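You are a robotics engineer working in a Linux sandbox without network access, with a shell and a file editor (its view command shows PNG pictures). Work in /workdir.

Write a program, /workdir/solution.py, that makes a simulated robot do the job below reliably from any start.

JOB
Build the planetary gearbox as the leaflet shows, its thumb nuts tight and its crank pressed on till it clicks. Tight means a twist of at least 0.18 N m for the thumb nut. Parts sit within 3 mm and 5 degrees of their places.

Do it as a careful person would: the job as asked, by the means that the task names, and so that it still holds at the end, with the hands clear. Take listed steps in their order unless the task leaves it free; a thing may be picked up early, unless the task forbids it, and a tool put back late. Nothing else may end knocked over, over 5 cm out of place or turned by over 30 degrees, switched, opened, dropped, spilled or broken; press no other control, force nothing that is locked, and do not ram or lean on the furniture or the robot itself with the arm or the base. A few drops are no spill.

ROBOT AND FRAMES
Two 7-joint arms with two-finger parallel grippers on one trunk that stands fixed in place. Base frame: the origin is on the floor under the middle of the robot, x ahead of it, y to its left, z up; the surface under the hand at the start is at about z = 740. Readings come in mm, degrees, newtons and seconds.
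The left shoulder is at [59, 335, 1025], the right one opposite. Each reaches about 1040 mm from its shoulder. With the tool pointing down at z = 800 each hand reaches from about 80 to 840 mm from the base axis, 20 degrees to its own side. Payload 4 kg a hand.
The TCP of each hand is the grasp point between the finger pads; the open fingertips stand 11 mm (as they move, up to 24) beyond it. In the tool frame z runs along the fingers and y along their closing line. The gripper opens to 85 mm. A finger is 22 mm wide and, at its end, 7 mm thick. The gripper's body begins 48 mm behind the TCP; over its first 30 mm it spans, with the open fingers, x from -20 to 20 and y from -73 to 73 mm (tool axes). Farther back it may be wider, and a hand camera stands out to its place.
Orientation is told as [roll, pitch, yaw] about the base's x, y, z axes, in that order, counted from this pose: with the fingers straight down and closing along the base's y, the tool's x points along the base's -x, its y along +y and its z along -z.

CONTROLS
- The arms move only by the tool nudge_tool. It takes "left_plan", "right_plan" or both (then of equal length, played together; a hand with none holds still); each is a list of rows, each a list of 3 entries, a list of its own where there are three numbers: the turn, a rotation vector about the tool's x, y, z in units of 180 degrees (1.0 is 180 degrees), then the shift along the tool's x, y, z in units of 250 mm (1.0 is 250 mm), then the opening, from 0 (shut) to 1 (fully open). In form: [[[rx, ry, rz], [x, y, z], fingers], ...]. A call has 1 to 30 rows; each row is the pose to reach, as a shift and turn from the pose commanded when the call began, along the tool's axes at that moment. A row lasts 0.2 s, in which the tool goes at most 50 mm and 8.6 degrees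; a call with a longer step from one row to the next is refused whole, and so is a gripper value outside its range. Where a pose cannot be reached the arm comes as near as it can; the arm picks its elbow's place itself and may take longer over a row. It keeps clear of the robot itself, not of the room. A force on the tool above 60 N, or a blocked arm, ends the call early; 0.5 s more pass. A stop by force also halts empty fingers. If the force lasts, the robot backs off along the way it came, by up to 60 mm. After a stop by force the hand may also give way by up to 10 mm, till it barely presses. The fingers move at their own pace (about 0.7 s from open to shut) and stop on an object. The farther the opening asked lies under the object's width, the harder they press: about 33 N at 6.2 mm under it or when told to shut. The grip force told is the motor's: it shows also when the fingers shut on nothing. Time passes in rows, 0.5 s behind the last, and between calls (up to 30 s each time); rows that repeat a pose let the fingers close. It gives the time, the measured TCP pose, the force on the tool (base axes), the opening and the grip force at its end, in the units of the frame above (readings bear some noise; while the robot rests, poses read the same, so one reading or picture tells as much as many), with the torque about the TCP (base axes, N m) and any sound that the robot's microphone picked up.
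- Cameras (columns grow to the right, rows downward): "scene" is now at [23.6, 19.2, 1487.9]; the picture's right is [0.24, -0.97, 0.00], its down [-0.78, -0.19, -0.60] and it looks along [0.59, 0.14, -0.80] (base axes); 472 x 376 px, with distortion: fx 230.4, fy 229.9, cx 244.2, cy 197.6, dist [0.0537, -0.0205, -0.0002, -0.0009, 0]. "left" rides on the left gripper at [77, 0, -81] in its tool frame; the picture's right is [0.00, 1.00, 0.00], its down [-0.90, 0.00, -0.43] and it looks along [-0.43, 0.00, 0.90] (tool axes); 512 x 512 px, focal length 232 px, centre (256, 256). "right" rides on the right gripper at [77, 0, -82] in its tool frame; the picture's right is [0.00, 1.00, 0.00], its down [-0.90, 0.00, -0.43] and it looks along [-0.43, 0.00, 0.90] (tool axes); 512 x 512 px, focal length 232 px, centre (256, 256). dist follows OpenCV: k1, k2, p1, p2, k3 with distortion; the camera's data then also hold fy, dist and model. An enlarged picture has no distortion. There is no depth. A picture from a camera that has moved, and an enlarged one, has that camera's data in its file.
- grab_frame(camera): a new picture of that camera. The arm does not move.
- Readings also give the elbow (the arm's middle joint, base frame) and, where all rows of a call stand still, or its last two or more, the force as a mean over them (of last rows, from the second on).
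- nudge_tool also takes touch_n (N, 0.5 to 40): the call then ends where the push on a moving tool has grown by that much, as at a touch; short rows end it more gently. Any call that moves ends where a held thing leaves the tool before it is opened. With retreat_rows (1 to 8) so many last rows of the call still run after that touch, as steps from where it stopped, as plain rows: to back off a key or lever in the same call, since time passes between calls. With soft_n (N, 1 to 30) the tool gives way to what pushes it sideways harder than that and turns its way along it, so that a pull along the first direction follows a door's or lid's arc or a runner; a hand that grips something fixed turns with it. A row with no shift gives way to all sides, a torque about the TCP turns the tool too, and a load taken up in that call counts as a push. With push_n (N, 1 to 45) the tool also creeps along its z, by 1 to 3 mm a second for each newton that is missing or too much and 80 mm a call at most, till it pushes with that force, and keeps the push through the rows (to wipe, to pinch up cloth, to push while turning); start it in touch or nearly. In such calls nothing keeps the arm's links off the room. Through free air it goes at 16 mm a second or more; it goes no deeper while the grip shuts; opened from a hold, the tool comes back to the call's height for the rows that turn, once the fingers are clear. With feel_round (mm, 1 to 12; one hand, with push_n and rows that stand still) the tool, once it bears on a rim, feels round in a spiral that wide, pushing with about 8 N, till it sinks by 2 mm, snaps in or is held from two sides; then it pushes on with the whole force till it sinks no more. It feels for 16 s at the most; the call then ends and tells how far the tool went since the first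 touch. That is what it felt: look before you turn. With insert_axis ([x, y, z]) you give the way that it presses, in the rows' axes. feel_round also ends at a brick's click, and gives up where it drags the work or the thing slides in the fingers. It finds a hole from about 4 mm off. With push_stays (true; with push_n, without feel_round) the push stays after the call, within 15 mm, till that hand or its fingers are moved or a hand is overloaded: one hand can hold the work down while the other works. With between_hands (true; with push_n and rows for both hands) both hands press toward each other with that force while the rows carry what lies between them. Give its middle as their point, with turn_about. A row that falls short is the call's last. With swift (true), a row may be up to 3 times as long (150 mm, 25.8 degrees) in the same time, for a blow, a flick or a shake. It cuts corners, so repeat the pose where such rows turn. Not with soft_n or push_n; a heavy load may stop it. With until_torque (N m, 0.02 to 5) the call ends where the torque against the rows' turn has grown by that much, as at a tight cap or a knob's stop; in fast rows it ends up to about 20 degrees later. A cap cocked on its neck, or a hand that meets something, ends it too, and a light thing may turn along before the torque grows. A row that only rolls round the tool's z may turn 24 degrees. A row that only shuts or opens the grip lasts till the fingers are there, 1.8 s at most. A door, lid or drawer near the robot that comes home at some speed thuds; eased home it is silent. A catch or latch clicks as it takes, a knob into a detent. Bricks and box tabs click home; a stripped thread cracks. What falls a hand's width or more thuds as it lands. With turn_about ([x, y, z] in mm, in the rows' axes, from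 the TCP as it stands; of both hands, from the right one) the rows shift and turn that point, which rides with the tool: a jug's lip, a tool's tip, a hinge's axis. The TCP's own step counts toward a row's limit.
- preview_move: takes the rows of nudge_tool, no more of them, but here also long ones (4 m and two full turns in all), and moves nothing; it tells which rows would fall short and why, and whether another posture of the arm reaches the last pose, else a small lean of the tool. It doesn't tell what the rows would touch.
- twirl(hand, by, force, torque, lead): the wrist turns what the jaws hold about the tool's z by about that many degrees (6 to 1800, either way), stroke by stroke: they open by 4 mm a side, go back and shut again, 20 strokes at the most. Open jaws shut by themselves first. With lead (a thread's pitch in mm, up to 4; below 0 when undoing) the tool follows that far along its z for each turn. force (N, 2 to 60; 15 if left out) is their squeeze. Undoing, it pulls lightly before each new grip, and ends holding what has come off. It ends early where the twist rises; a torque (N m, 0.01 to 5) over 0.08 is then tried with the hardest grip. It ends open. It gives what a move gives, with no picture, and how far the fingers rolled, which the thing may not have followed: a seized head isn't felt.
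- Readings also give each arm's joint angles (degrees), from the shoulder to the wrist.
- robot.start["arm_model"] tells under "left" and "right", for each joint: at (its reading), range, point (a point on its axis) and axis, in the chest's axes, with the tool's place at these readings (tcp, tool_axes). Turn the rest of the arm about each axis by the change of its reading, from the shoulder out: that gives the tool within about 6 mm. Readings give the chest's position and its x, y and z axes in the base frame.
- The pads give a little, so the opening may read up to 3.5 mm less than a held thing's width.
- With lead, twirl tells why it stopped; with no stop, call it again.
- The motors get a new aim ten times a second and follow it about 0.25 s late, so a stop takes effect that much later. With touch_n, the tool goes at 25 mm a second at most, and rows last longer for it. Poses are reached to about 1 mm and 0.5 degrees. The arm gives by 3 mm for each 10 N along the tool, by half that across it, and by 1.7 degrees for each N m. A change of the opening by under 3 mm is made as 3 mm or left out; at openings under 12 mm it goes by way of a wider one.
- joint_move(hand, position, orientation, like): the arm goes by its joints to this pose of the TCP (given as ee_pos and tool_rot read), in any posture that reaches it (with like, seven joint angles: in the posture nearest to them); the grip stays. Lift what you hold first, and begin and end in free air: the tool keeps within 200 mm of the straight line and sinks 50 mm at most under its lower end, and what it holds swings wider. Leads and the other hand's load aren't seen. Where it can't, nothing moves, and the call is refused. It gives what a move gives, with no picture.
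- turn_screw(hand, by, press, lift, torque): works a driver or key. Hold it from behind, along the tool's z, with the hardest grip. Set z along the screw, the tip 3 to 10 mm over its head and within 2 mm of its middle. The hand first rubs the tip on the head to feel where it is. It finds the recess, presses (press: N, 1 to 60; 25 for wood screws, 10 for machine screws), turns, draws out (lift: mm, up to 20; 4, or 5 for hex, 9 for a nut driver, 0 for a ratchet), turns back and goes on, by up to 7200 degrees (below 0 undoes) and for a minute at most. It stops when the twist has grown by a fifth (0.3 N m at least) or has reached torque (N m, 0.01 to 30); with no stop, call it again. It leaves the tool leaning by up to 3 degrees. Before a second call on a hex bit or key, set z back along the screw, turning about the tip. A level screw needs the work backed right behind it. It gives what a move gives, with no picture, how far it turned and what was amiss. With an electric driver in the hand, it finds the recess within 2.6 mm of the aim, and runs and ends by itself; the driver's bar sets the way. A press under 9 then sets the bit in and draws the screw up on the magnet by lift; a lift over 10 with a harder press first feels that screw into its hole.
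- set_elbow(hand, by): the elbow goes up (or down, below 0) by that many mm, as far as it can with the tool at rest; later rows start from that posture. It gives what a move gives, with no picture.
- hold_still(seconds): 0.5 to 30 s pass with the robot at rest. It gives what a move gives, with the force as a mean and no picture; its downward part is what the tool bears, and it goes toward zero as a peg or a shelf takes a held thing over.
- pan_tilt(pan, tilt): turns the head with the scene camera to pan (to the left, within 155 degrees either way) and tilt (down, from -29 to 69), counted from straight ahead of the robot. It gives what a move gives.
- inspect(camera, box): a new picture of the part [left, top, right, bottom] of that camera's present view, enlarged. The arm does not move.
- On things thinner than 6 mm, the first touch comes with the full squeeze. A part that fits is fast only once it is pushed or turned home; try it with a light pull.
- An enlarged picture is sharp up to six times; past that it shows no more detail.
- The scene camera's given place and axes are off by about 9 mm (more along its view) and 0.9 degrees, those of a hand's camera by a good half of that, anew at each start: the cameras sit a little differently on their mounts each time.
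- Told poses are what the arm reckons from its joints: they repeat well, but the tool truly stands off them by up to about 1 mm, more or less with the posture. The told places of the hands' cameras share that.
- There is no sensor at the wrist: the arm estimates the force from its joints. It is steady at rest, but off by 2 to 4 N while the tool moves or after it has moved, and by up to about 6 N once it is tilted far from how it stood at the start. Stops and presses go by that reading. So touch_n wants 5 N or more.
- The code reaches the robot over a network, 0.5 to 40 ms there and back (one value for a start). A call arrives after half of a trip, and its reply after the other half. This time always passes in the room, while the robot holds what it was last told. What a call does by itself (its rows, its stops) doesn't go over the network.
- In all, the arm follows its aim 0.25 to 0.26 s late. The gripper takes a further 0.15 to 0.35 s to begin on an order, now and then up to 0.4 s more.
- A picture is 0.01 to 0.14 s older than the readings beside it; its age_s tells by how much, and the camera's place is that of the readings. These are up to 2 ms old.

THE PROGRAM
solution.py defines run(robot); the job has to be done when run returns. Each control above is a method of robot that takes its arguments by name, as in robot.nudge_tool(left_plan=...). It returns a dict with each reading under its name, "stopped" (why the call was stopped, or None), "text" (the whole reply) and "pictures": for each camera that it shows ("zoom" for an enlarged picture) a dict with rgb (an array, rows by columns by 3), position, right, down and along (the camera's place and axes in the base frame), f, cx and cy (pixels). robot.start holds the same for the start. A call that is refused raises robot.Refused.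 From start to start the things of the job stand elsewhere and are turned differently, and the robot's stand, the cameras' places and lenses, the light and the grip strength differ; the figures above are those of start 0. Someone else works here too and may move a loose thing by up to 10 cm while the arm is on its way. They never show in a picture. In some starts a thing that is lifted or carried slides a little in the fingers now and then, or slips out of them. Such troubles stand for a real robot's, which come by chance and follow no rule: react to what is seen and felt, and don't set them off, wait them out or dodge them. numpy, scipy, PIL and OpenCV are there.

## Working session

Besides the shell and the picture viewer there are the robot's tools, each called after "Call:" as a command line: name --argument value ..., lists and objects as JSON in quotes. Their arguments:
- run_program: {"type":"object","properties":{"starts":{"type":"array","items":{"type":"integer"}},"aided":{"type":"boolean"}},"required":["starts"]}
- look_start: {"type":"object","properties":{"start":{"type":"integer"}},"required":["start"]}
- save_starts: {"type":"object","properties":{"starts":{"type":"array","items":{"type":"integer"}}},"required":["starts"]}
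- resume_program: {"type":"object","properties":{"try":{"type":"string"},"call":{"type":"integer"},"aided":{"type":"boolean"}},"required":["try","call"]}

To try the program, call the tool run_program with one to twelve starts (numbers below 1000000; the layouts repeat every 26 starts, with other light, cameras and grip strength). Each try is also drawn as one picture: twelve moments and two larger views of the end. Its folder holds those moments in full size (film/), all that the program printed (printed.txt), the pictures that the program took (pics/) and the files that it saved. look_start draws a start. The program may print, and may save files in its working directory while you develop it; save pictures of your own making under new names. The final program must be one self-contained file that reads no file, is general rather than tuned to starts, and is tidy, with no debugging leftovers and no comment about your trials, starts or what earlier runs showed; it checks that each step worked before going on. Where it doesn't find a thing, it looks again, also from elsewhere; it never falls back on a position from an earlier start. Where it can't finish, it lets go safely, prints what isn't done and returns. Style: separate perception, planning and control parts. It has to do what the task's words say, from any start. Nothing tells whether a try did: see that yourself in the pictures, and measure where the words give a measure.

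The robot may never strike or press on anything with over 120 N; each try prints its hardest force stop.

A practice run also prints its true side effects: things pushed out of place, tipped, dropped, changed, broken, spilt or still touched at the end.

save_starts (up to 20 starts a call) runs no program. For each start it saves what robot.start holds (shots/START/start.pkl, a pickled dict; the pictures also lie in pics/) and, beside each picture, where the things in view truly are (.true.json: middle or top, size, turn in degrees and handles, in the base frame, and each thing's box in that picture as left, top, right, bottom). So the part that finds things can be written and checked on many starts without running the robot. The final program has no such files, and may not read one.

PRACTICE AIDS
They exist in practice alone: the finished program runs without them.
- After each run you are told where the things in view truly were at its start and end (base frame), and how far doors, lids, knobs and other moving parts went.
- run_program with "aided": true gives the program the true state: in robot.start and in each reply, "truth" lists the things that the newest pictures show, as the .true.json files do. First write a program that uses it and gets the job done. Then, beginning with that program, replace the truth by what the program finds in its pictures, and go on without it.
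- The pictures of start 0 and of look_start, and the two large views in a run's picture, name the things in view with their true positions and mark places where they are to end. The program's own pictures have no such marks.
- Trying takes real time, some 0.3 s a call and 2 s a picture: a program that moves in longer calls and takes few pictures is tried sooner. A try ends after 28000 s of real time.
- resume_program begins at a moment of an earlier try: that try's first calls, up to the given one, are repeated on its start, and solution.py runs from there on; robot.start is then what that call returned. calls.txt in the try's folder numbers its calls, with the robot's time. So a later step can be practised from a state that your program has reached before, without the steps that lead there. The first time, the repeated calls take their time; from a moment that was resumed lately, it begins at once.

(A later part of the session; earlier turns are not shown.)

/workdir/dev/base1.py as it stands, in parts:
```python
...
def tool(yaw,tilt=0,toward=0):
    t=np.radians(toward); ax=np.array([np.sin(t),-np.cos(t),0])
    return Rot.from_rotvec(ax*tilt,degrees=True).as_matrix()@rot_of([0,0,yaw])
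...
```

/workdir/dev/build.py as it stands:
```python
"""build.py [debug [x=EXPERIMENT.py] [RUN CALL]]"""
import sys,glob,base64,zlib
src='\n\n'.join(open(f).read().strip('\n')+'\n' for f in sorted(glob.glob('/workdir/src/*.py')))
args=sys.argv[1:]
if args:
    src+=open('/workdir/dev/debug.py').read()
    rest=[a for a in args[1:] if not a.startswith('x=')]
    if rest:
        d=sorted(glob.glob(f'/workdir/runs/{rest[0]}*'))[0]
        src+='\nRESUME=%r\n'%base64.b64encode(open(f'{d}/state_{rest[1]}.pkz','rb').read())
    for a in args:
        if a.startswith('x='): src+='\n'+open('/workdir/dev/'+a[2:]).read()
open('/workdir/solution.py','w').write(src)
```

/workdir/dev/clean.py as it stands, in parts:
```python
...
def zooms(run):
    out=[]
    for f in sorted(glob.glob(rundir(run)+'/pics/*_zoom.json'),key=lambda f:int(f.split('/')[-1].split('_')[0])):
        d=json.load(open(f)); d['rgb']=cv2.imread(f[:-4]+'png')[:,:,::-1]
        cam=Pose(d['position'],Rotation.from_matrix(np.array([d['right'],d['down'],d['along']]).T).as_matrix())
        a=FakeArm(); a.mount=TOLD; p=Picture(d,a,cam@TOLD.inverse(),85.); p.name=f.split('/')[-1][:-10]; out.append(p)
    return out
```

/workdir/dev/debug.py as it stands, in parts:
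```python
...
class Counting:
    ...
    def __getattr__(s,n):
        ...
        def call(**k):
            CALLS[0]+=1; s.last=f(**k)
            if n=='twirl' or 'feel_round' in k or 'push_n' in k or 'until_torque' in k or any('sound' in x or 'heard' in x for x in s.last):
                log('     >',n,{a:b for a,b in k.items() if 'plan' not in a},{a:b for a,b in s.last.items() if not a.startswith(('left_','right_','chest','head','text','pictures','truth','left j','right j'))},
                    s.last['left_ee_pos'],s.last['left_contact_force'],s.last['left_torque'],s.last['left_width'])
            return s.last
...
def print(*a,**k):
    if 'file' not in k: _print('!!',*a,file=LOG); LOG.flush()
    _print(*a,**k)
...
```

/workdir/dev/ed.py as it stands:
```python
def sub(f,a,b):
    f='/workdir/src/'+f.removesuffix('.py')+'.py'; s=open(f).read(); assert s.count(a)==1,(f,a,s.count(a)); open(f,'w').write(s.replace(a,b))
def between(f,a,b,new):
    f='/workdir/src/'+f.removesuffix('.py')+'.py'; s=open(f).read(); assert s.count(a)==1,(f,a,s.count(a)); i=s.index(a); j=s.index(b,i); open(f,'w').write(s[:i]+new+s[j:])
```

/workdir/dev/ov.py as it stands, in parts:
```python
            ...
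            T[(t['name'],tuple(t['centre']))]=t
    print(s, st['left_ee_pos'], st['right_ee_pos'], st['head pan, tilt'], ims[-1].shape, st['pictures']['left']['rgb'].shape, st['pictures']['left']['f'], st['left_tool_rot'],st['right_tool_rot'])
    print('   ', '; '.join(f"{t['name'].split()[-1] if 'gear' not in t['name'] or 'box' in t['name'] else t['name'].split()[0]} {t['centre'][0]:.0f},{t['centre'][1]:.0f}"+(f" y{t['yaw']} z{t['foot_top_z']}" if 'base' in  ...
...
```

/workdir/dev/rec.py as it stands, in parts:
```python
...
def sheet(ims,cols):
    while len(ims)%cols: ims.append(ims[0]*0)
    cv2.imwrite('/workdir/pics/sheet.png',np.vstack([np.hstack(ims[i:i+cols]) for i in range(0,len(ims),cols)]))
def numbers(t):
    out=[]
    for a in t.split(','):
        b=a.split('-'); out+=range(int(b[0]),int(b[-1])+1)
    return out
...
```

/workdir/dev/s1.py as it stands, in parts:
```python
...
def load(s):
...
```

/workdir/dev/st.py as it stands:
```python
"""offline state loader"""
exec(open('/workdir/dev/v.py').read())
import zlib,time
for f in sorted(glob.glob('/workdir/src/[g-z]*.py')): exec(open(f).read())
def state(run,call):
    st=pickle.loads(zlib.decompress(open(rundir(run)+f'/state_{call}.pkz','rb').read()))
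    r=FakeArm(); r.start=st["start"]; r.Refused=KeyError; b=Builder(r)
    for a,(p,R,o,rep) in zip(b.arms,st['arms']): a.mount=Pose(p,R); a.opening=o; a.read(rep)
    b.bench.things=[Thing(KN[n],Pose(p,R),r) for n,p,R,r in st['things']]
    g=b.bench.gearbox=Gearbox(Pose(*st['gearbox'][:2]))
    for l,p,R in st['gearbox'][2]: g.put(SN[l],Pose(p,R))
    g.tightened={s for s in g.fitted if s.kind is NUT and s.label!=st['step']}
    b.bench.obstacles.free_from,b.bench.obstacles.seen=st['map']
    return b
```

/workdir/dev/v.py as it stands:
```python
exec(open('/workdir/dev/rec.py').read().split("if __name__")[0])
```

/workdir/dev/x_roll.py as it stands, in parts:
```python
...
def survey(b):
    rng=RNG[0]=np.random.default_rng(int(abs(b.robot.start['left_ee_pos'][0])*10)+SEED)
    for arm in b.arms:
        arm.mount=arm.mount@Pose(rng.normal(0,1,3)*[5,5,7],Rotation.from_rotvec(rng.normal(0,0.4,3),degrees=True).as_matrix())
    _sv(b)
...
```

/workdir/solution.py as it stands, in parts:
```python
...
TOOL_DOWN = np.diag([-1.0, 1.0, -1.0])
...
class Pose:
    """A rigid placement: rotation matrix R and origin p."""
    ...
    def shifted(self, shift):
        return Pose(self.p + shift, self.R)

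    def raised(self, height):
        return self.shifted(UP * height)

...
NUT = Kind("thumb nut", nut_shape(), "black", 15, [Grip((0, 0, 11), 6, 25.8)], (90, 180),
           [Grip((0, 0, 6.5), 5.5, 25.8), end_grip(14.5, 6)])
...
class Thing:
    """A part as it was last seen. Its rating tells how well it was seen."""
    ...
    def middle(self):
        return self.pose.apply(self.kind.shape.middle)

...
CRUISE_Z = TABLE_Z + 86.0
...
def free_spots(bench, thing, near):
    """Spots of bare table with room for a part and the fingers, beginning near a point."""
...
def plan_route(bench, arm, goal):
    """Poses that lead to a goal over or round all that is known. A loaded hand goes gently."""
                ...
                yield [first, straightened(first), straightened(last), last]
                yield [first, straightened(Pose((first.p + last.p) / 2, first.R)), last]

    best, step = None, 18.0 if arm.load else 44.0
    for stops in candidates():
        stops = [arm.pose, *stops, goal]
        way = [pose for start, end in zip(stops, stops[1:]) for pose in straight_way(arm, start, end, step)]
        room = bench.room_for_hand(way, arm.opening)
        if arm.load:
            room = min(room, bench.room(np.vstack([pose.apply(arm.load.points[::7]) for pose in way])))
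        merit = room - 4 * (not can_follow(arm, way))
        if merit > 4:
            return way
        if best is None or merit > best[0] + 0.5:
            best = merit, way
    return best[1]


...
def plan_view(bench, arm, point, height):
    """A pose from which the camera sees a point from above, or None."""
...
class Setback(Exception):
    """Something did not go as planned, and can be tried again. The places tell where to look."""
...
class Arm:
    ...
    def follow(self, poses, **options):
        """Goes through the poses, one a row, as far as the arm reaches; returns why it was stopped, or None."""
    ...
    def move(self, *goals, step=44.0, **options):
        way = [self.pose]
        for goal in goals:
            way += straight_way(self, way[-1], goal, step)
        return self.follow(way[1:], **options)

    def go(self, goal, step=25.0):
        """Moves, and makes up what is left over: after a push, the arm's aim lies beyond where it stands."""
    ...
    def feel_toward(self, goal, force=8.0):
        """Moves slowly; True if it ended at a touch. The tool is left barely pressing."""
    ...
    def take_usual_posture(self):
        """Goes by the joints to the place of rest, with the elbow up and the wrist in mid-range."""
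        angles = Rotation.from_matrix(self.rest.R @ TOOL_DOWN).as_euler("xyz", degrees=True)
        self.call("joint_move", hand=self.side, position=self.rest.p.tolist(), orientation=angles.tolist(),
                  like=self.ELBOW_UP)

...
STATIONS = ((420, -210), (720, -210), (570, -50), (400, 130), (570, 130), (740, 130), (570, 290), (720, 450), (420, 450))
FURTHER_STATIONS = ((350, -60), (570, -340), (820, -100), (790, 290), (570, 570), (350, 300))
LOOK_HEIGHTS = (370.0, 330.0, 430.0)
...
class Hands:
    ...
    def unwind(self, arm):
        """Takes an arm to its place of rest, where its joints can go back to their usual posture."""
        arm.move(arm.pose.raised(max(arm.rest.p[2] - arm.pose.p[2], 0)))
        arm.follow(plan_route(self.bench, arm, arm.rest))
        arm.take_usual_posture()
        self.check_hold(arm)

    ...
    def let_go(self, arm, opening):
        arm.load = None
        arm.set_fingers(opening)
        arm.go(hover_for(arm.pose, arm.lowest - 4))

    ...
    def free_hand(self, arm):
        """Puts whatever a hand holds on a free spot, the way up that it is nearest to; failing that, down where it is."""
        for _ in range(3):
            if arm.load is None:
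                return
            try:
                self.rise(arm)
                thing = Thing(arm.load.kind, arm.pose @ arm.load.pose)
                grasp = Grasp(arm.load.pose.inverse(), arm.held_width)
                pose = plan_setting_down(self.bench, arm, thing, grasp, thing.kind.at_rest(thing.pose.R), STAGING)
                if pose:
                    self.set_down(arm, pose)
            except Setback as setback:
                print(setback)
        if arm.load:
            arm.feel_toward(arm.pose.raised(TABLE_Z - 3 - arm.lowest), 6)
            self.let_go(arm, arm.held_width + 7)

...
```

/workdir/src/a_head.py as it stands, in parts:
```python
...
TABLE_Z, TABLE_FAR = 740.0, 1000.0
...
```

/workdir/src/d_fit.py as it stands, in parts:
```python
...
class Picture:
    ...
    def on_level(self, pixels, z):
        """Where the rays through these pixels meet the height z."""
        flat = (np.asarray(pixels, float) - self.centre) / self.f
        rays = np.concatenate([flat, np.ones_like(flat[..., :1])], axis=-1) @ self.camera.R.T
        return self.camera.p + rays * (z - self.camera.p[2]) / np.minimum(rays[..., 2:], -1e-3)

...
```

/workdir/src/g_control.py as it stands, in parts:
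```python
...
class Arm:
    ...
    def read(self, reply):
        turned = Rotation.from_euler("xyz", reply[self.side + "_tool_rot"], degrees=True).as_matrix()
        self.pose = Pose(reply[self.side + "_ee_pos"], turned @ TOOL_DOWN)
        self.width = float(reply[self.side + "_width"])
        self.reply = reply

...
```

Call:
run_program --starts '[20,21,22,23,24,25]'

```text
start 20: the program ran to its end; ended at 2130 s after 775 calls; force stops 0; side effects: none; picture: runs/042_start20/film.png
truly, at the start (base frame, mm): gearbox base middle [547.0, -65.0, 772.0], turned -89.0 degrees; large bearing middle [458.0, -230.0, 744.0], turned 129.0 degrees; large bearing middle [773.0, -108.0, 744.0], turned 12.0 degrees; planet carrier middle [526.0, 460.0, 758.0], turned -89.0 degrees; brass bush middle [663.0, -259.0, 751.0], turned -90.0 degrees; planet gear middle [824.0, -107.0, 750.0], turned -179.0 degrees; brass bush middle [681.0, -13.0, 751.0], turned 160.0 degrees; planet gear middle [603.0, -181.0, 750.0], turned 39.0 degrees; brass bush middle [625.0, 74.0, 751.0], turned 168.0 degrees; planet gear middle [756.0, -199.0, 750.0], turned 169.0 degrees; sun gear middle [759.0, 39.0, 764.0], turned -100.0 degrees; ring gear middle [585.0, 234.0, 754.0], turned -115.0 degrees; spacer middle [401.0, -205.0, 746.0], turned 105.0 degrees; spacer middle [561.0, -236.0, 746.0], turned -90.0 degrees; spacer middle [820.0, -230.0, 746.0], turned -112.0 degrees; top bridge middle [763.0, 238.0, 744.0], turned -86.0 degrees
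truly, at the end (base frame, mm): gearbox base middle [548.0, -65.0, 772.0], turned -89.0 degrees; large bearing middle [540.0, -66.0, 754.0], turned 159.0 degrees; large bearing middle [540.0, -65.0, 797.0], turned 42.0 degrees; planet carrier middle [532.0, -66.0, 769.0], turned -89.0 degrees; brass bush middle [510.0, -66.0, 774.0], turned -60.0 degrees; planet gear middle [510.0, -66.0, 775.0], turned -105.0 degrees; brass bush middle [554.0, -39.0, 774.0], turned 115.0 degrees; planet gear middle [555.0, -91.0, 775.0], turned 74.0 degrees; brass bush middle [555.0, -91.0, 774.0], turned 154.0 degrees; planet gear middle [555.0, -39.0, 775.0], turned -105.0 degrees; sun gear middle [540.0, -65.0, 787.0], turned -148.0 degrees; ring gear middle [536.0, -72.0, 763.0], turned 151.0 degrees; spacer middle [601.0, -65.0, 783.0], turned 136.0 degrees; spacer middle [509.0, -12.0, 783.0], turned -59.0 degrees; top bridge middle [556.0, -65.0, 793.0], turned -89.0 degrees; thumb nut middle [602.0, -65.0, 804.0], turned 122.0 degrees
The gearbox is built.

start 21: the program ran to its end; ended at 2080 s after 739 calls; force stops 0; side effects: none; picture: runs/042_start21/film.png
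truly, at the start (base frame, mm): gearbox base middle [647.0, 149.0, 772.0], turned -1.0 degrees; large bearing middle [548.0, -46.0, 744.0], turned 89.0 degrees; large bearing middle [700.0, -46.0, 744.0], turned 146.0 degrees; planet carrier middle [573.0, 490.0, 758.0], turned -63.0 degrees; brass bush middle [600.0, 46.0, 751.0], turned -66.0 degrees; planet gear middle [478.0, 53.0, 750.0], turned 143.0 degrees; brass bush middle [761.0, 112.0, 751.0], turned -47.0 degrees; planet gear middle [483.0, -22.0, 750.0], turned 140.0 degrees; brass bush middle [870.0, -115.0, 751.0], turned 117.0 degrees; planet gear middle [461.0, 141.0, 750.0], turned 58.0 degrees; sun gear middle [787.0, 182.0, 764.0], turned -8.0 degrees; ring gear middle [537.0, 348.0, 754.0], turned -95.0 degrees; spacer middle [588.0, -232.0, 746.0], turned 3.0 degrees; spacer middle [365.0, 2.0, 746.0], turned -114.0 degrees; spacer middle [665.0, -149.0, 746.0], turned -91.0 degrees; top bridge middle [709.0, 350.0, 744.0], turned -83.0 degrees
truly, at the end (base frame, mm): gearbox base middle [646.0, 149.0, 772.0], turned -2.0 degrees; large bearing middle [646.0, 141.0, 754.0], turned 101.0 degrees; large bearing middle [646.0, 141.0, 797.0], turned -170.0 degrees; planet carrier middle [639.0, 145.0, 769.0], turned -123.0 degrees; brass bush middle [672.0, 154.0, 774.0], turned -1.0 degrees; planet gear middle [620.0, 157.0, 775.0], turned 134.0 degrees; brass bush middle [620.0, 157.0, 774.0], turned -83.0 degrees; planet gear middle [644.0, 111.0, 775.0], turned 103.0 degrees; brass bush middle [644.0, 111.0, 774.0], turned 80.0 degrees; planet gear middle [672.0, 155.0, 775.0], turned 74.0 degrees; sun gear middle [646.0, 141.0, 787.0], turned -2.0 degrees; ring gear middle [652.0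, 136.0, 763.0], turned -122.0 degrees; spacer middle [591.0, 111.0, 783.0], turned 46.0 degrees; spacer middle [648.0, 203.0, 783.0], turned -71.0 degrees; spacer middle [698.0, 108.0, 783.0], turned -108.0 degrees; top bridge middle [659.0, 132.0, 793.0], turned -122.0 degrees
The gearbox is built.

start 22: the program ran to its end; ended at 2301 s after 795 calls; force stops 0; side effects: none; picture: runs/042_start22/film.png
truly, at the start (base frame, mm): gearbox base middle [647.0, 211.0, 772.0], turned -90.0 degrees; large bearing middle [711.0, -47.0, 744.0], turned 145.0 degrees; large bearing middle [825.0, 200.0, 744.0], turned 155.0 degrees; planet carrier middle [745.0, 525.0, 758.0], turned 93.0 degrees; brass bush middle [446.0, -122.0, 751.0], turned 84.0 degrees; planet gear middle [525.0, -17.0, 750.0], turned -119.0 degrees; brass bush middle [480.0, 135.0, 751.0], turned -69.0 degrees; planet gear middle [647.0, -28.0, 750.0], turned -117.0 degrees; brass bush middle [736.0, 72.0, 751.0], turned 13.0 degrees; planet gear middle [531.0, 210.0, 750.0], turned 115.0 degrees; sun gear middle [778.0, 256.0, 764.0], turned -96.0 degrees; ring gear middle [473.0, 415.0, 754.0], turned 80.0 degrees; spacer middle [761.0, -151.0, 746.0], turned -84.0 degrees; spacer middle [804.0, 24.0, 746.0], turned -8.0 degrees; spacer middle [716.0, -147.0, 746.0], turned 24.0 degrees; top bridge middle [734.0, 380.0, 744.0], turned -86.0 degrees
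truly, at the end (base frame, mm): gearbox base middle [647.0, 212.0, 772.0], turned -90.0 degrees; large bearing middle [639.0, 212.0, 797.0], turned -89.0 degrees; large bearing middle [639.0, 212.0, 754.0], turned 126.0 degrees; planet carrier middle [643.0, 205.0, 769.0], turned 30.0 degrees; brass bush middle [654.0, 237.0, 774.0], turned 145.0 degrees; planet gear middle [654.0, 237.0, 775.0], turned -46.0 degrees; brass bush middle [654.0, 186.0, 774.0], turned -55.0 degrees; planet gear middle [609.0, 212.0, 775.0], turned -105.0 degrees; brass bush middle [609.0, 212.0, 774.0], turned 108.0 degrees; planet gear middle [654.0, 186.0, 775.0], turned 44.0 degrees; sun gear middle [639.0, 212.0, 787.0], turned -90.0 degrees; ring gear middle [635.0, 219.0, 763.0], turned 30.0 degrees; spacer middle [608.0, 158.0, 783.0], turned -40.0 degrees; spacer middle [701.0, 212.0, 783.0], turned -21.0 degrees; spacer middle [609.0, 266.0, 783.0], turned 84.0 degrees; top bridge middle [654.0, 212.0, 793.0], turned -90.0 degrees
lower bearing: the fingers missed the bearing
bush 3: the bush slipped out of the fingers
planet gear 1: the planet gear has slid in the fingers
spacer 1: the spacer slipped out of the fingers
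upper bearing: the bearing slipped out of the fingers
The gearbox is built.

start 23: the program ran to its end; ended at 6005 s after 2016 calls; force stops 0; side effects: none; picture: runs/042_start23/film.png
truly, at the start (base frame, mm): gearbox base middle [599.0, 90.0, 772.0], turned -90.0 degrees; large bearing middle [418.0, 71.0, 744.0], turned 16.0 degrees; large bearing middle [494.0, 68.0, 744.0], turned 1.0 degrees; planet carrier middle [572.0, 479.0, 758.0], turned -28.0 degrees; brass bush middle [582.0, -207.0, 751.0], turned 11.0 degrees; planet gear middle [463.0, -28.0, 750.0], turned -109.0 degrees; brass bush middle [537.0, 215.0, 751.0], turned -49.0 degrees; planet gear middle [689.0, -208.0, 750.0], turned -123.0 degrees; brass bush middle [747.0, 22.0, 751.0], turned -116.0 degrees; planet gear middle [594.0, -77.0, 750.0], turned -75.0 degrees; sun gear middle [691.0, -101.0, 764.0], turned -129.0 degrees; ring gear middle [391.0, 240.0, 754.0], turned 179.0 degrees; spacer middle [686.0, -154.0, 746.0], turned -19.0 degrees; spacer middle [367.0, 11.0, 746.0], turned 41.0 degrees; spacer middle [735.0, 129.0, 746.0], turned -171.0 degrees; top bridge middle [728.0, 293.0, 744.0], turned -73.0 degrees
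truly, at the end (base frame, mm): gearbox base middle [599.0, 91.0, 772.0], turned -90.0 degrees; large bearing middle [591.0, 91.0, 754.0], turned 32.0 degrees; large bearing middle [592.0, 91.0, 797.0], turned -2.0 degrees; planet carrier middle [584.0, 90.0, 769.0], turned -86.0 degrees; brass bush middle [605.0, 117.0, 774.0], turned 85.0 degrees; planet gear middle [608.0, 66.0, 775.0], turned -110.0 degrees; brass bush middle [608.0, 66.0, 774.0], turned -62.0 degrees; planet gear middle [562.0, 89.0, 775.0], turned -49.0 degrees; planet gear middle [605.0, 117.0, 775.0], turned -19.0 degrees; sun gear middle [592.0, 91.0, 787.0], turned -79.0 degrees; ring gear middle [599.0, 91.0, 763.0], turned -90.0 degrees; spacer middle [561.0, 37.0, 783.0], turned 11.0 degrees; spacer middle [653.0, 91.0, 783.0], turned 71.0 degrees; spacer middle [560.0, 144.0, 783.0], turned -171.0 degrees; top bridge middle [607.0, 91.0, 793.0], turned -90.0 degrees; thumb nut middle [401.0, 689.0, 748.0], turned 53.0 degrees
upper bearing: the bearing slipped out of the fingers
thumb nut 2: the thumb nut slipped out of the fingers
thumb nut 2: the thumb nut lies the other way round
thumb nut 2: the thumb nut is not where it was
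thumb nut 2: the thumb nut lies the other way round
thumb nut 2: the left arm refused: it found no way there; nothing moved
the left arm refused: it found no way there; nothing moved
the left arm refused: it found no way there; nothing moved
the left arm refused: it found no way there; nothing moved
thumb nut 2: the thumb nut slipped out of the fingers
thumb nut 3: there is no way to take the thumb nut
thumb nut 3: there is no way to take the thumb nut
thumb nut 3: there is no way to take the thumb nut
thumb nut 3: there is no way to take the thumb nut
thumb nut 3: the thumb nut is not where it was
thumb nut 3: the thumb nut is not where it was
thumb nut 3: there is no way to take the thumb nut
thumb nut 3: there is no way to take the thumb nut
thumb nut 3: there is no way to take the thumb nut
thumb nut 3: there is no way to take the thumb nut
thumb nut 3: the thumb nut is not where it was
thumb nut 3: the thumb nut is not where it was
Stopped, because the thumb nut is not where it was. Not done: thumb nut 3, crank.

start 24: the program ran to its end; ended at 2032 s after 723 calls; force stops 0; side effects: none; picture: runs/042_start24/film.png
truly, at the start (base frame, mm): gearbox base middle [649.0, 90.0, 772.0], turned -90.0 degrees; large bearing middle [780.0, 135.0, 744.0], turned 0.0 degrees; large bearing middle [820.0, 17.0, 744.0], turned 0.0 degrees; planet carrier middle [621.0, 452.0, 758.0], turned -92.0 degrees; brass bush middle [648.0, -68.0, 751.0], turned -60.0 degrees; planet gear middle [510.0, -79.0, 750.0], turned -65.0 degrees; brass bush middle [621.0, -13.0, 751.0], turned -86.0 degrees; planet gear middle [767.0, -175.0, 750.0], turned -34.0 degrees; brass bush middle [663.0, -207.0, 751.0], turned -151.0 degrees; planet gear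 middle [433.0, -235.0, 750.0], turned -157.0 degrees; sun gear middle [495.0, -243.0, 764.0], turned -23.0 degrees; ring gear middle [587.0, 303.0, 754.0], turned -153.0 degrees; spacer middle [745.0, -110.0, 746.0], turned 28.0 degrees; spacer middle [716.0, 199.0, 746.0], turned 59.0 degrees; top bridge middle [773.0, 297.0, 744.0], turned -95.0 degrees; thumb nut middle [408.0, -152.0, 747.0], turned 48.0 degrees
truly, at the end (base frame, mm): gearbox base middle [650.0, 89.0, 772.0], turned -90.0 degrees; large bearing middle [642.0, 89.0, 754.0], turned -45.0 degrees; large bearing middle [642.0, 89.0, 797.0], turned 15.0 degrees; planet carrier middle [635.0, 89.0, 769.0], turned -90.0 degrees; brass bush middle [657.0, 115.0, 774.0], turned -14.0 degrees; planet gear middle [657.0, 64.0, 775.0], turned -47.0 degrees; brass bush middle [657.0, 64.0, 774.0], turned -27.0 degrees; planet gear middle [612.0, 90.0, 775.0], turned 14.0 degrees; brass bush middle [612.0, 89.0, 774.0], turned -108.0 degrees; planet gear middle [657.0, 115.0, 775.0], turned -46.0 degrees; sun gear middle [642.0, 90.0, 787.0], turned 31.0 degrees; ring gear middle [650.0, 89.0, 763.0], turned -90.0 degrees; spacer middle [612.0, 143.0, 783.0], turned 73.0 degrees; spacer middle [704.0, 89.0, 783.0], turned 90.0 degrees; top bridge middle [634.0, 76.0, 793.0], turned 150.0 degrees; thumb nut middle [611.0, 143.0, 804.0], turned 53.0 degrees
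The gearbox is built.

start 25: the program ran to its end; ended at 2025 s after 704 calls; force stops 0; side effects: none; picture: runs/042_start25/film.png
truly, at the start (base frame, mm): gearbox base middle [664.0, 214.0, 772.0], turned -94.0 degrees; large bearing middle [662.0, -12.0, 744.0], turned -50.0 degrees; large bearing middle [414.0, -40.0, 744.0], turned -24.0 degrees; planet carrier middle [636.0, 629.0, 758.0], turned -57.0 degrees; brass bush middle [536.0, 27.0, 751.0], turned 159.0 degrees; planet gear middle [448.0, -115.0, 750.0], turned -86.0 degrees; brass bush middle [682.0, -122.0, 751.0], turned -1.0 degrees; planet gear middle [673.0, -179.0, 750.0], turned -138.0 degrees; brass bush middle [435.0, 278.0, 751.0], turned -112.0 degrees; planet gear middle [535.0, 166.0, 750.0], turned -163.0 degrees; sun gear middle [577.0, 86.0, 764.0], turned 175.0 degrees; ring gear middle [549.0, 490.0, 754.0], turned -76.0 degrees; spacer middle [709.0, -42.0, 746.0], turned 73.0 degrees; spacer middle [531.0, 242.0, 746.0], turned 175.0 degrees; spacer middle [482.0, -1.0, 746.0], turned -8.0 degrees; top bridge middle [718.0, 438.0, 744.0], turned -75.0 degrees
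truly, at the end (base frame, mm): gearbox base middle [657.0, 212.0, 772.0], turned -100.0 degrees; large bearing middle [649.0, 213.0, 797.0], turned -46.0 degrees; large bearing middle [649.0, 213.0, 754.0], turned 13.0 degrees; planet carrier middle [642.0, 214.0, 769.0], turned -101.0 degrees; brass bush middle [669.0, 236.0, 774.0], turned -166.0 degrees; planet gear middle [668.0, 236.0, 775.0], turned -25.0 degrees; brass bush middle [620.0, 218.0, 774.0], turned 52.0 degrees; planet gear middle [620.0, 218.0, 775.0], turned -84.0 degrees; brass bush middle [659.0, 184.0, 774.0], turned -120.0 degrees; planet gear middle [659.0, 185.0, 775.0], turned 154.0 degrees; sun gear middle [649.0, 213.0, 787.0], turned 139.0 degrees; ring gear middle [657.0, 211.0, 763.0], turned -100.0 degrees; spacer middle [609.0, 166.0, 783.0], turned 138.0 degrees; spacer middle [710.0, 202.0, 783.0], turned 164.0 degrees; spacer middle [628.0, 271.0, 783.0], turned 11.0 degrees; top bridge middle [664.0, 210.0, 793.0], turned -100.0 degrees
sun gear: the sun gear has slid in the fingers
spacer 3: the fingers missed the spacer
crank: the crank slipped out of the fingers
The gearbox is built.
```

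```bash
cd /workdir; cat dev/clean.py; ls -l --time-style=full-iso runs/042_*/film | grep -A1 "^runs" | awk '{print $1,$7}' | tr '\n' ' '; ls runs/042_start23/pics | wc -l; ls runs/042_start23; sed -n '1,3p' runs/042_start23/calls.txt | cut -c1-200
```

```text
"""pictures of a run without rec.pkl; told camera poses"""
exec(open('/workdir/dev/st.py').read().replace("__name__=='__main__'","False"))
import json
TOLD=Pose([77,0,-81],np.array([[0,1,0],[-0.9024,0,-0.4309],[-0.4309,0,0.9024]]).T)
def zooms(run):
    out=[]
    for f in sorted(glob.glob(rundir(run)+'/pics/*_zoom.json'),key=lambda f:int(f.split('/')[-1].split('_')[0])):
        d=json.load(open(f)); d['rgb']=cv2.imread(f[:-4]+'png')[:,:,::-1]
        cam=Pose(d['position'],Rotation.from_matrix(np.array([d['right'],d['down'],d['along']]).T).as_matrix())
        a=FakeArm(); a.mount=TOLD; p=Picture(d,a,cam@TOLD.inverse(),85.); p.name=f.split('/')[-1][:-10]; out.append(p)
    return out
runs/042_start20/film:  total  --  runs/042_start21/film:  total  --  runs/042_start22/film:  total  --  runs/042_start23/film:  total  --  runs/042_start24/film:  total  --  runs/042_start25/film:  total  1062
calls.txt
film
film.png
pics
printed.txt
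solution.py
1 7.8 s joint_move
2 14.7 s joint_move
3 16.2 s nudge_tool
```

View /workdir/runs/042_start23/film.png

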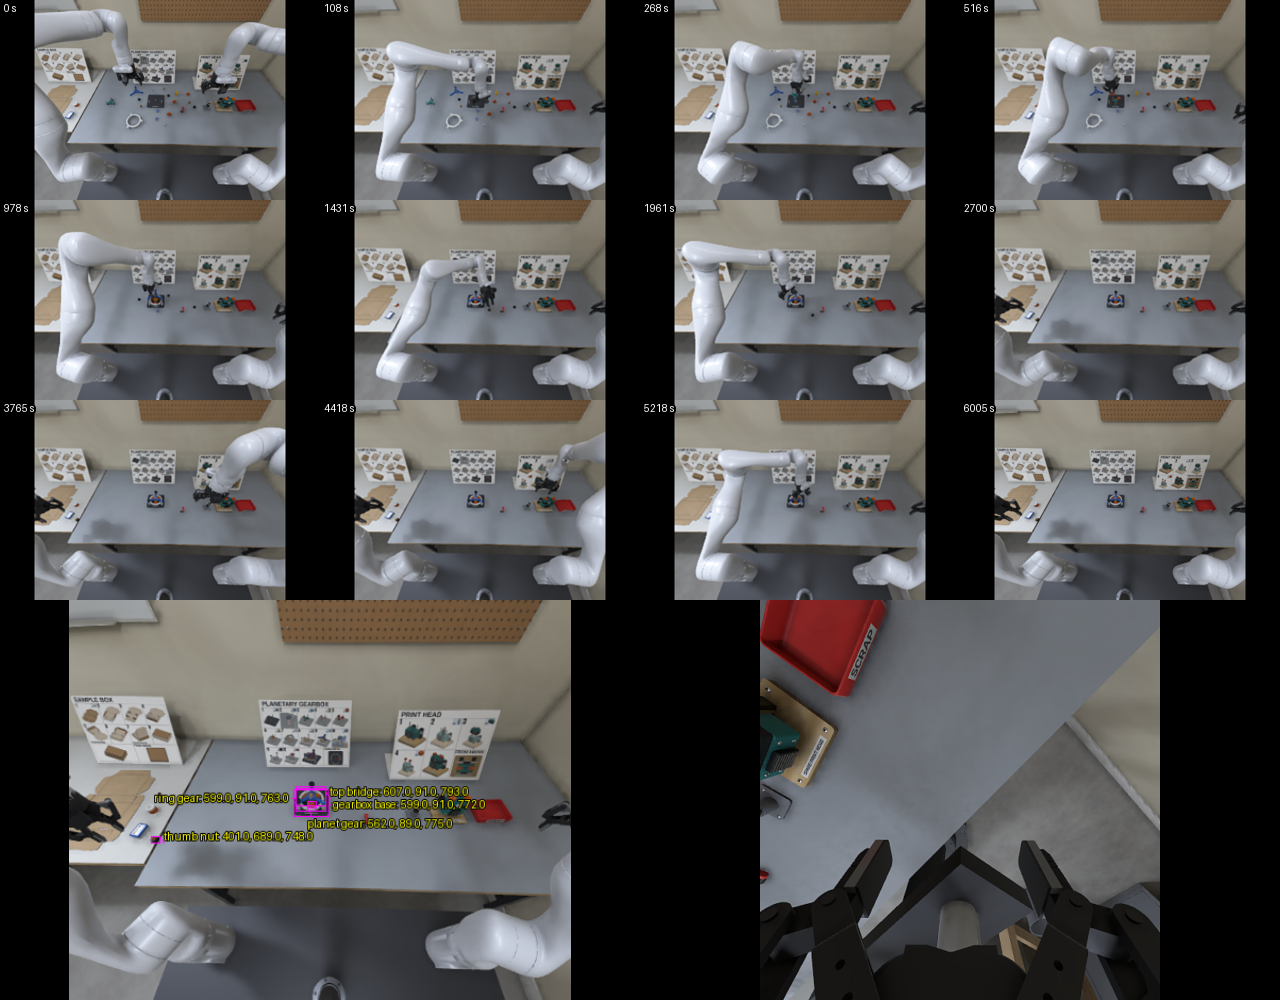

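```bash
cd /workdir && cat runs/042_start23/printed.txt | head -14; cat > dev/t23.py <<'EOF'
exec(open('/workdir/dev/clean.py').read())
Z=zooms('042_start23'); calls=open('runs/042_start23/calls.txt').read().split('\n')
ins=[l for l in calls if 'inspect' in l]
print(len(Z),len(ins))
for i,p in enumerate(Z):
    if 118<=i<235:
        c=p.on_level([256,256],TABLE_Z+8); print(i,ins[i].replace(' inspect','').replace(' s',''),c[:2].round().astype(int),int(p.tool.p[2]),int(180-p.tool.lean),int(p.f),end=' | ')
print([l for l in calls if 'joint' in l or 'efus' in l]); print([l.split()[0] for l in calls if 'twirl' in l])
EOF
timeout 200 python3 dev/t23.py
```

```text
upper bearing: the bearing slipped out of the fingers
thumb nut 2: the thumb nut slipped out of the fingers
thumb nut 2: the thumb nut lies the other way round
thumb nut 2: the thumb nut is not where it was
thumb nut 2: the thumb nut lies the other way round
thumb nut 2: the left arm refused: it found no way there; nothing moved
the left arm refused: it found no way there; nothing moved
the left arm refused: it found no way there; nothing moved
the left arm refused: it found no way there; nothing moved
thumb nut 2: the thumb nut slipped out of the fingers
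thumb nut 3: there is no way to take the thumb nut
thumb nut 3: there is no way to take the thumb nut
thumb nut 3: there is no way to take the thumb nut
thumb nut 3: there is no way to take the thumb nut
528 528
118 457 936.0 [515  67] 853 0 1381 | 119 458 937.3 [586 105] 853 0 510 | 120 462 947.8 [543  47] 805 0 1381 | 121 463 949.2 [575 106] 805 0 352 | 122 467 957.6 [586 105] 854 0 512 | 123 468 962.1 [548  42] 854 0 1381 | 124 472 967.2 [708 292] 852 0 638 | 125 479 979.8 [568 120] 852 0 362 | 126 480 981.7 [584  95] 852 0 448 | 127 485 993.2 [577 106] 816 0 361 | 128 486 996.0 [583  95] 816 0 337 | 129 490 1004.9 [585  94] 855 0 457 | 130 491 1010.2 [578 105] 855 0 450 | 131 494 1016.3 [498  63] 851 0 1381 | 132 501 1027.4 [586  64] 1008 15 396 | 133 504 1060.2 [498  64] 851 0 1381 | 134 511 1072.6 [540 108] 851 0 1381 | 135 512 1074.2 [584  77] 851 0 521 | 136 517 1091.4 [560 100] 822 0 1381 | 137 518 1092.7 [580  77] 822 0 441 | 138 522 1106.9 [583  76] 854 0 530 | 139 523 1111.5 [570  96] 854 0 1381 | 140 526 1115.4 [615 241] 856 0 1381 | 141 533 1127.7 [599 108] 856 0 1381 | 142 534 1129.0 [569  78] 856 0 609 | 143 539 1143.0 [613 103] 833 0 1381 | 144 540 1144.2 [564  80] 833 0 547 | 145 549 1338.8 [556  92] 853 0 532 | 146 550 1343.4 [634 112] 853 0 1381 | 147 553 1347.5 [665 -26] 856 0 1381 | 148 561 1366.4 [747 -20] 1008 14 396 | 149 568 1383.0 [636 -61] 856 0 1381 | 150 571 1391.6 [630 -57] 853 44 1381 | 151 579 1408.7 [512 -31] 847 44 1381 | 152 587 1433.7 [485 -42] 851 52 1381 | 153 593 1449.2 [574 -36] 1009 15 396 | 154 599 1490.6 [508 -33] 856 0 1381 | 155 604 1503.3 [503 -25] 852 44 1381 | 156 638 1582.0 [605  64] 867 0 421 | 157 639 1587.9 [536 149] 867 0 1381 | 158 642 1593.7 [621  71] 867 0 576 | 159 643 1597.9 [563 115] 867 0 1381 | 160 647 1607.4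 [595  81] 867 0 493 | 161 648 1613.7 [577 165] 867 0 1381 | 162 651 1619.4 [615  87] 885 0 453 | 163 654 1629.1 [605  96] 885 0 477 | 164 658 1642.0 [585  75] 884 0 435 | 165 665 1684.3 [ 519 -206] 1068 15 396 | 166 669 1688.8 [ 819 -207] 1068 15 396 | 167 673 1694.2 [669 -45] 1068 14 396 | 168 678 1705.3 [505 127] 1069 14 396 | 169 682 1709.7 [675 127] 1068 15 396 | 170 685 1712.7 [847 128] 1068 15 396 | 171 689 1717.7 [675 287] 1069 14 396 | 172 693 1723.0 [826 448] 1068 15 396 | 173 696 1726.8 [526 448] 1068 15 396 | 174 701 1765.0 [449 -57] 1068 15 396 | 175 704 1769.0 [ 670 -337] 1070 15 396 | 176 707 1773.0 [928 -96] 1059 24 396 | 177 713 1783.9 [898 287] 1069 15 396 | 178 716 1788.0 [676 568] 1069 15 396 | 179 720 1792.6 [454 298] 1069 14 396 | 180 725 1817.8 [567  -3] 884 0 1305 | 181 728 1823.6 [575  -8] 884 0 1305 | 182 732 1832.2 [575   4] 884 0 1305 | 183 736 1865.7 [ 534 -357] 884 0 1305 | 184 740 1875.2 [ 540 -347] 884 0 1305 | 185 743 1900.5 [ 529 -243] 855 0 1381 | 186 751 1914.8 [527 -32] 1008 14 396 | 187 758 1934.9 [606  64] 866 0 416 | 188 759 1941.2 [535 150] 866 0 1381 | 189 762 1946.8 [621  70] 867 0 576 | 190 763 1952.2 [563 116] 867 0 1381 | 191 767 1961.4 [594  82] 867 0 495 | 192 768 1966.5 [577 164] 867 0 1381 | 193 776 1983.6 [615  87] 886 0 455 | 194 779 1994.0 [605  95] 885 0 479 | 195 783 2008.4 [585  76] 884 0 435 | 196 789 2050.7 [ 505 -206] 1009 15 396 | 197 792 2055.0 [ 804 -206] 1008 15 396 | 198 795 2058.3 [654 -47] 1008 14 396 | 199 800 2068.8 [491 126] 1009 15 396 | 200 803 2071.8 [662 127] 1009 15 396 | 201 806 2074.8 [830 127] 1009 15 396 | 202 809 2078.3 [661 288] 1009 14 396 | 203 812 2082.3 [811 447] 1009 15 396 | 204 816 2087.4 [510 448] 1009 14 396 | 205 820 2125.0 [434 -55] 1008 14 396 | 206 824 2131.2 [ 655 -336] 1008 15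 396 | 207 828 2136.0 [904 -96] 1009 14 396 | 208 835 2147.0 [882 288] 1009 15 396 | 209 838 2151.0 [661 568] 1009 15 396 | 210 842 2155.6 [440 297] 1009 14 396 | 211 846 2180.6 [ 535 -357] 885 0 1305 | 212 850 2190.2 [ 541 -347] 884 0 1305 | 213 856 2223.3 [220 525] 885 0 1291 | 214 859 2228.4 [213 526] 884 0 1291 | 215 863 2237.0 [216 521] 885 0 1291 | 216 867 2274.2 [453 -60] 856 0 1381 | 217 874 2287.4 [504 161] 855 0 1381 | 218 875 2288.9 [605  63] 855 0 387 | 219 879 2298.0 [521 156] 832 0 1381 | 220 880 2299.6 [593  76] 832 0 326 | 221 889 2506.2 [592  75] 853 0 383 | 222 890 2512.6 [539 162] 853 0 1381 | 223 894 2525.9 [ 584 -537] 1008 14 396 | 224 897 2528.7 [ 585 -477] 1008 15 396 | 225 900 2531.7 [ 584 -596] 1007 14 396 | 226 905 2571.0 [589 111] 866 0 487 | 227 906 2576.0 [537  49] 866 0 1381 | 228 909 2581.6 [619  96] 867 0 400 | 229 910 2587.3 [559  10] 867 0 1381 | 230 914 2596.5 [596 124] 867 0 600 | 231 915 2601.0 [582  55] 867 0 1381 | 232 918 2606.9 [608  91] 885 0 430 | 233 921 2616.4 [604  97] 885 0 473 | 234 925 2629.9 [584  77] 884 0 430 | ['1 7.8 s joint_move', '2 14.7 s joint_move', '51 119.5 s joint_move', '634 1576.6 s joint_move', '772 1977.8 s joint_move', '938 2688.6 s joint_move', '1026 2949.6 s joint_move', '1106 3155.9 s joint_move', '1122 3217.6 s joint_move', '1224 3521.7 s joint_move', '1309 3803.2 s joint_move', '1447 4237.0 s joint_move', '1469 4305.5 s joint_move', '1639 4859.4 s joint_move', '1700 5041.0 s joint_move', '1762 5229.9 s joint_move', '1844 5432.7 s joint_move', '1958 5841.1 s joint_move', '1977 5922.2 s joint_move']
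['541', '543', '545', '881', '883', '885']
```

```bash
cd /workdir && ls runs/042_start23/film | tail -3; python3 -c "
import cv2,glob
f=sorted(glob.glob('runs/042_start23/film/*'))
print([(x,cv2.imread(x).shape) for x in f][-4:])"
```

```text
09_4418s.png
10_5218s.png
11_6005s.png
[('runs/042_start23/film/08_3765s.png', (400, 640, 3)), ('runs/042_start23/film/09_4418s.png', (400, 640, 3)), ('runs/042_start23/film/10_5218s.png', (400, 640, 3)), ('runs/042_start23/film/11_6005s.png', (400, 640, 3))]
```

```bash
cd /workdir && cat > dev/t23b.py <<'EOF'
exec(open('/workdir/dev/clean.py').read())
Z=zooms('042_start23'); ims=[]
for i in numbers(sys.argv[1]):
    im=cv2.resize(Z[i].rgb[:,:,::-1],(300,300),interpolation=cv2.INTER_AREA); cv2.putText(im,str(i),(4,16),0,.55,(0,255,255),1); ims.append(im)
sheet(ims,5)
EOF
timeout 100 python3 dev/t23b.py 147-155,169,170,180,183,185,199,201,213,216,223,225; sed -n '604,637p' runs/042_start23/calls.txt | awk '{printf "%s %s %s; ",$1,$2,$4}'
```

```text
604 1503.3 inspect; 605 1507.5 nudge_tool; 606 1508.6 nudge_tool; 607 1509.9 nudge_tool; 608 1511.2 nudge_tool; 609 1516.4 nudge_tool; 610 1521.6 nudge_tool; 611 1523.4 nudge_tool; 612 1534.2 nudge_tool; 613 1535.9 nudge_tool; 614 1536.9 nudge_tool; 615 1537.6 nudge_tool; 616 1538.3 nudge_tool; 617 1539.0 nudge_tool; 618 1540.0 nudge_tool; 619 1541.5 nudge_tool; 620 1542.2 nudge_tool; 621 1542.9 nudge_tool; 622 1543.8 nudge_tool; 623 1544.5 nudge_tool; 624 1545.2 nudge_tool; 625 1545.9 nudge_tool; 626 1552.4 nudge_tool; 627 1559.1 nudge_tool; 628 1559.8 nudge_tool; 629 1560.9 nudge_tool; 630 1562.2 nudge_tool; 631 1563.0 nudge_tool; 632 1563.9 nudge_tool; 633 1564.7 nudge_tool; 634 1576.6 joint_move; 635 1579.8 nudge_tool; 636 1580.5 nudge_tool; 637 1582.0 hold_still; 
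```

View /workdir/pics/sheet.png

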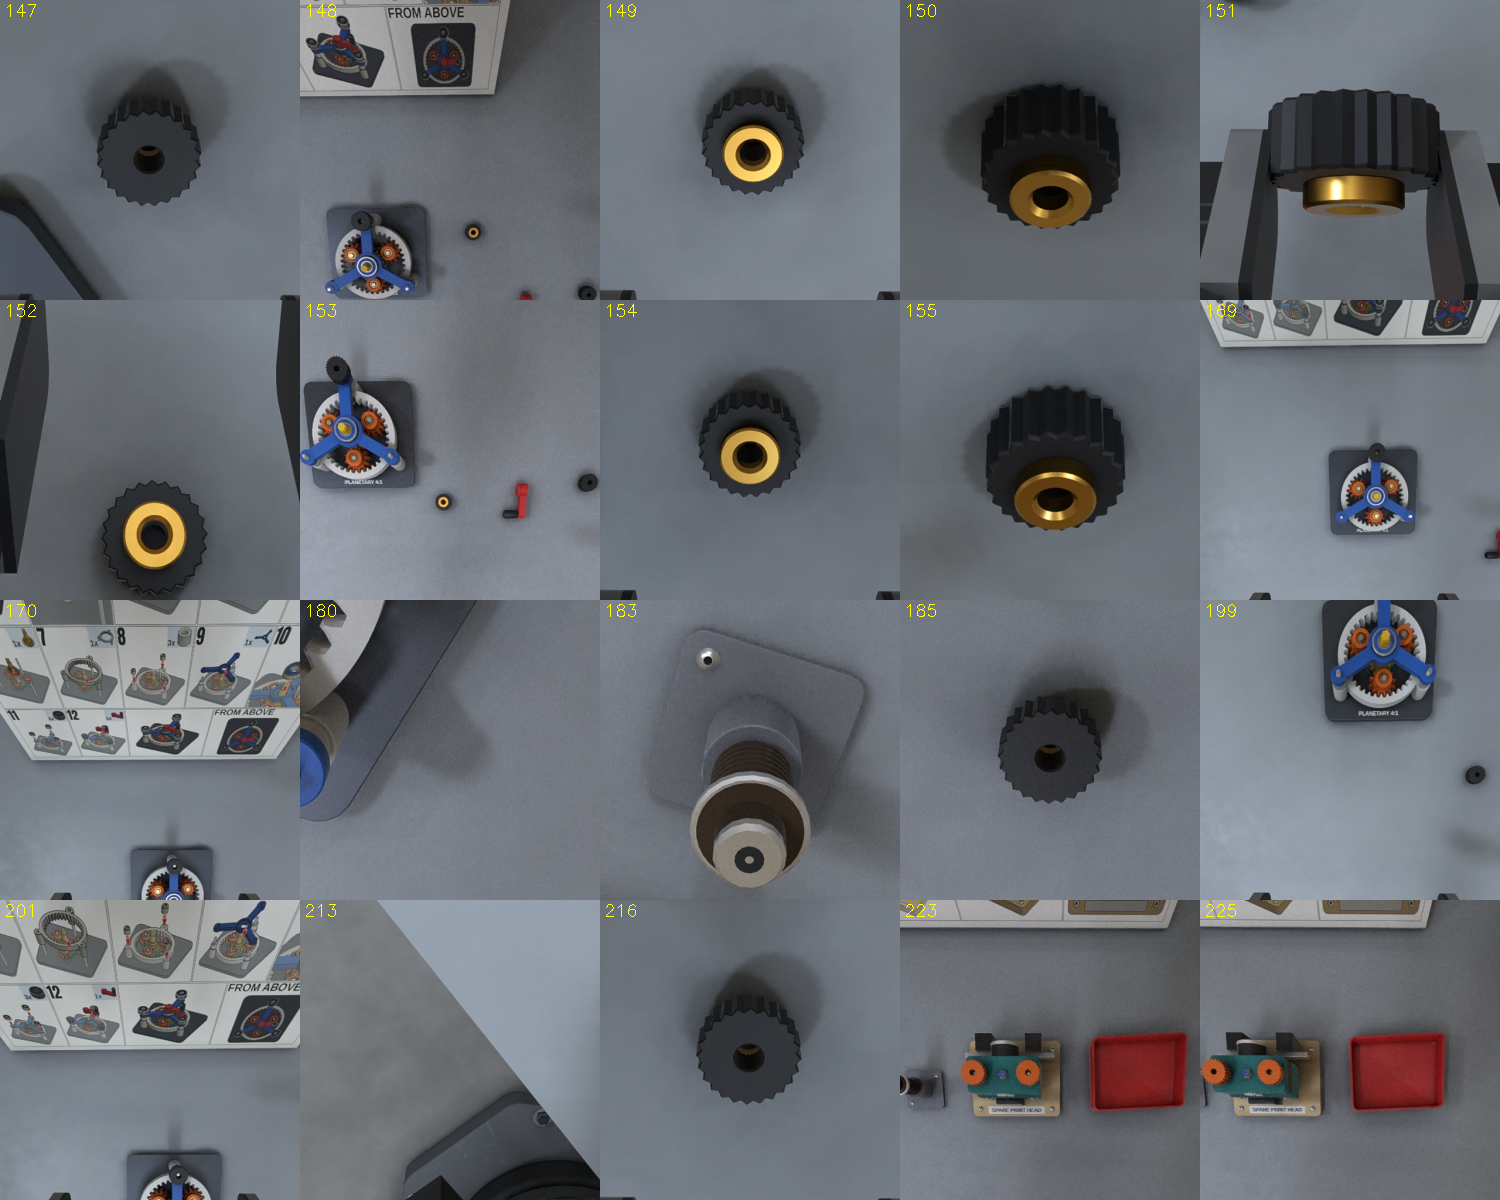

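```bash
cd /workdir && python3 - <<'EOF'
exec(open('dev/ed.py').read())
sub('h_job','''        """Takes an arm to its place of rest, where its joints can go back to their usual posture."""
        arm.move(arm.pose.raised(max(arm.rest.p[2] - arm.pose.p[2], 0)))
        arm.follow(plan_route(self.bench, arm, arm.rest))
        arm.take_usual_posture()
''','''        """Takes an arm to its place of rest and its joints to their usual posture; if refused, from lower down."""
        arm.move(arm.pose.raised(max(arm.rest.p[2] - arm.pose.p[2], 0)))
        arm.follow(plan_route(self.bench, arm, arm.rest))
        try:
            arm.take_usual_posture()
        except Setback:
            arm.go(arm.pose.raised(CRUISE_Z + 10 - arm.lowest))
            arm.take_usual_posture()
''')
sub('h_job','''        """Puts whatever a hand holds on a free spot, the way up that it is nearest to; failing that, down where it is."""''',
'''        """Puts whatever a hand holds on a free spot, the way up that it is nearest to; failing that, as it is held."""''')
sub('h_job','''        if arm.load:
            arm.feel_toward(arm.pose.raised(TABLE_Z - 3 - arm.lowest), 6)
            self.let_go(arm, arm.held_width + 7)
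''','''        if arm.load:
            thing = Thing(arm.load.kind, arm.pose @ arm.load.pose)
            spot = next(free_spots(self.bench, thing, thing.middle), thing.middle[:2])
            arm.move(arm.pose.shifted([*(spot - thing.middle[:2]), 0]), step=18.0, touch_n=15)
            arm.feel_toward(arm.pose.raised(TABLE_Z - 3 - arm.lowest), 6)
            self.bench.things.append(Thing(thing.kind, arm.pose @ arm.load.pose))
            self.let_go(arm, arm.held_width + 7)
''')
sub('h_job','FURTHER_STATIONS = ((350, -60), (570, -340), (820, -100), (790, 290), (570, 570), (350, 300))',
 'FURTHER_STATIONS = ((350, -60), (570, -340), (820, -100), (790, 290), (570, 570), (370, 580), (350, 300))')
EOF
cat > dev/t_mock.py <<'EOF'
exec(open('/workdir/dev/st.py').read().replace("__name__=='__main__'","False"))
b=state('040_start42',486); arm=b.left; r=arm.robot; N=[0,0]
class Refused(Exception): pass
r.Refused=Refused
def reply(p,w):
    d=dict(arm.reply); d.update({'left_ee_pos':p.p,'left_tool_rot':Rotation.from_matrix(p.R@TOOL_DOWN).as_euler('xyz',degrees=True),'left_width':w,'stopped':None}); return d
def nudge(left_plan,**k):
    a,s,f=left_plan[-1]; N[0]+=1
    return reply(arm.pose@Pose(np.array(s)*250,Rotation.from_rotvec(np.array(a)*180,degrees=True).as_matrix()),max(f*85,25.8 if arm.load else 0))
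def jm(**k):
    N[1]+=1; print('joint_move from',arm.pose.p,'lowest',round(arm.lowest))
    if N[1]%2: raise Refused('no way')
    return reply(arm.rest,arm.width)
r.nudge_tool,r.joint_move=nudge,jm
arm.load=Thing(NUT,Pose([0,0,30],TOOL_DOWN)); arm.held_width=arm.width=25.8; arm.opening=0
b.unwind(arm); print(arm.pose.p,N)
def no(*a): raise Setback('no')
b.set_down=no; b.free_hand(arm); print(arm.pose.p,arm.load,b.bench.things[-1].kind.name,b.bench.things[-1].middle,N)
t=plan_view(b.bench,arm,np.array([370,580,740.]),370); print(t and t.p)
EOF
OMP_NUM_THREADS=1 timeout 120 python3 -u dev/t_mock.py; python3 dev/build.py && python3 -c "import solution" && awk 'length>124' solution.py | wc -l
```

```text
joint_move from [310.56 628.58 969.9 ] lowest 940
joint_move from [310.56 628.58 866.  ] lowest 836
[310.56 628.58 969.9 ] [4, 2]
no
no
no
[330.   520.   853.12] None thumb nut [330.   520.   744.25] [11, 2]
[ 318.63  579.45 1011.23]
0
```

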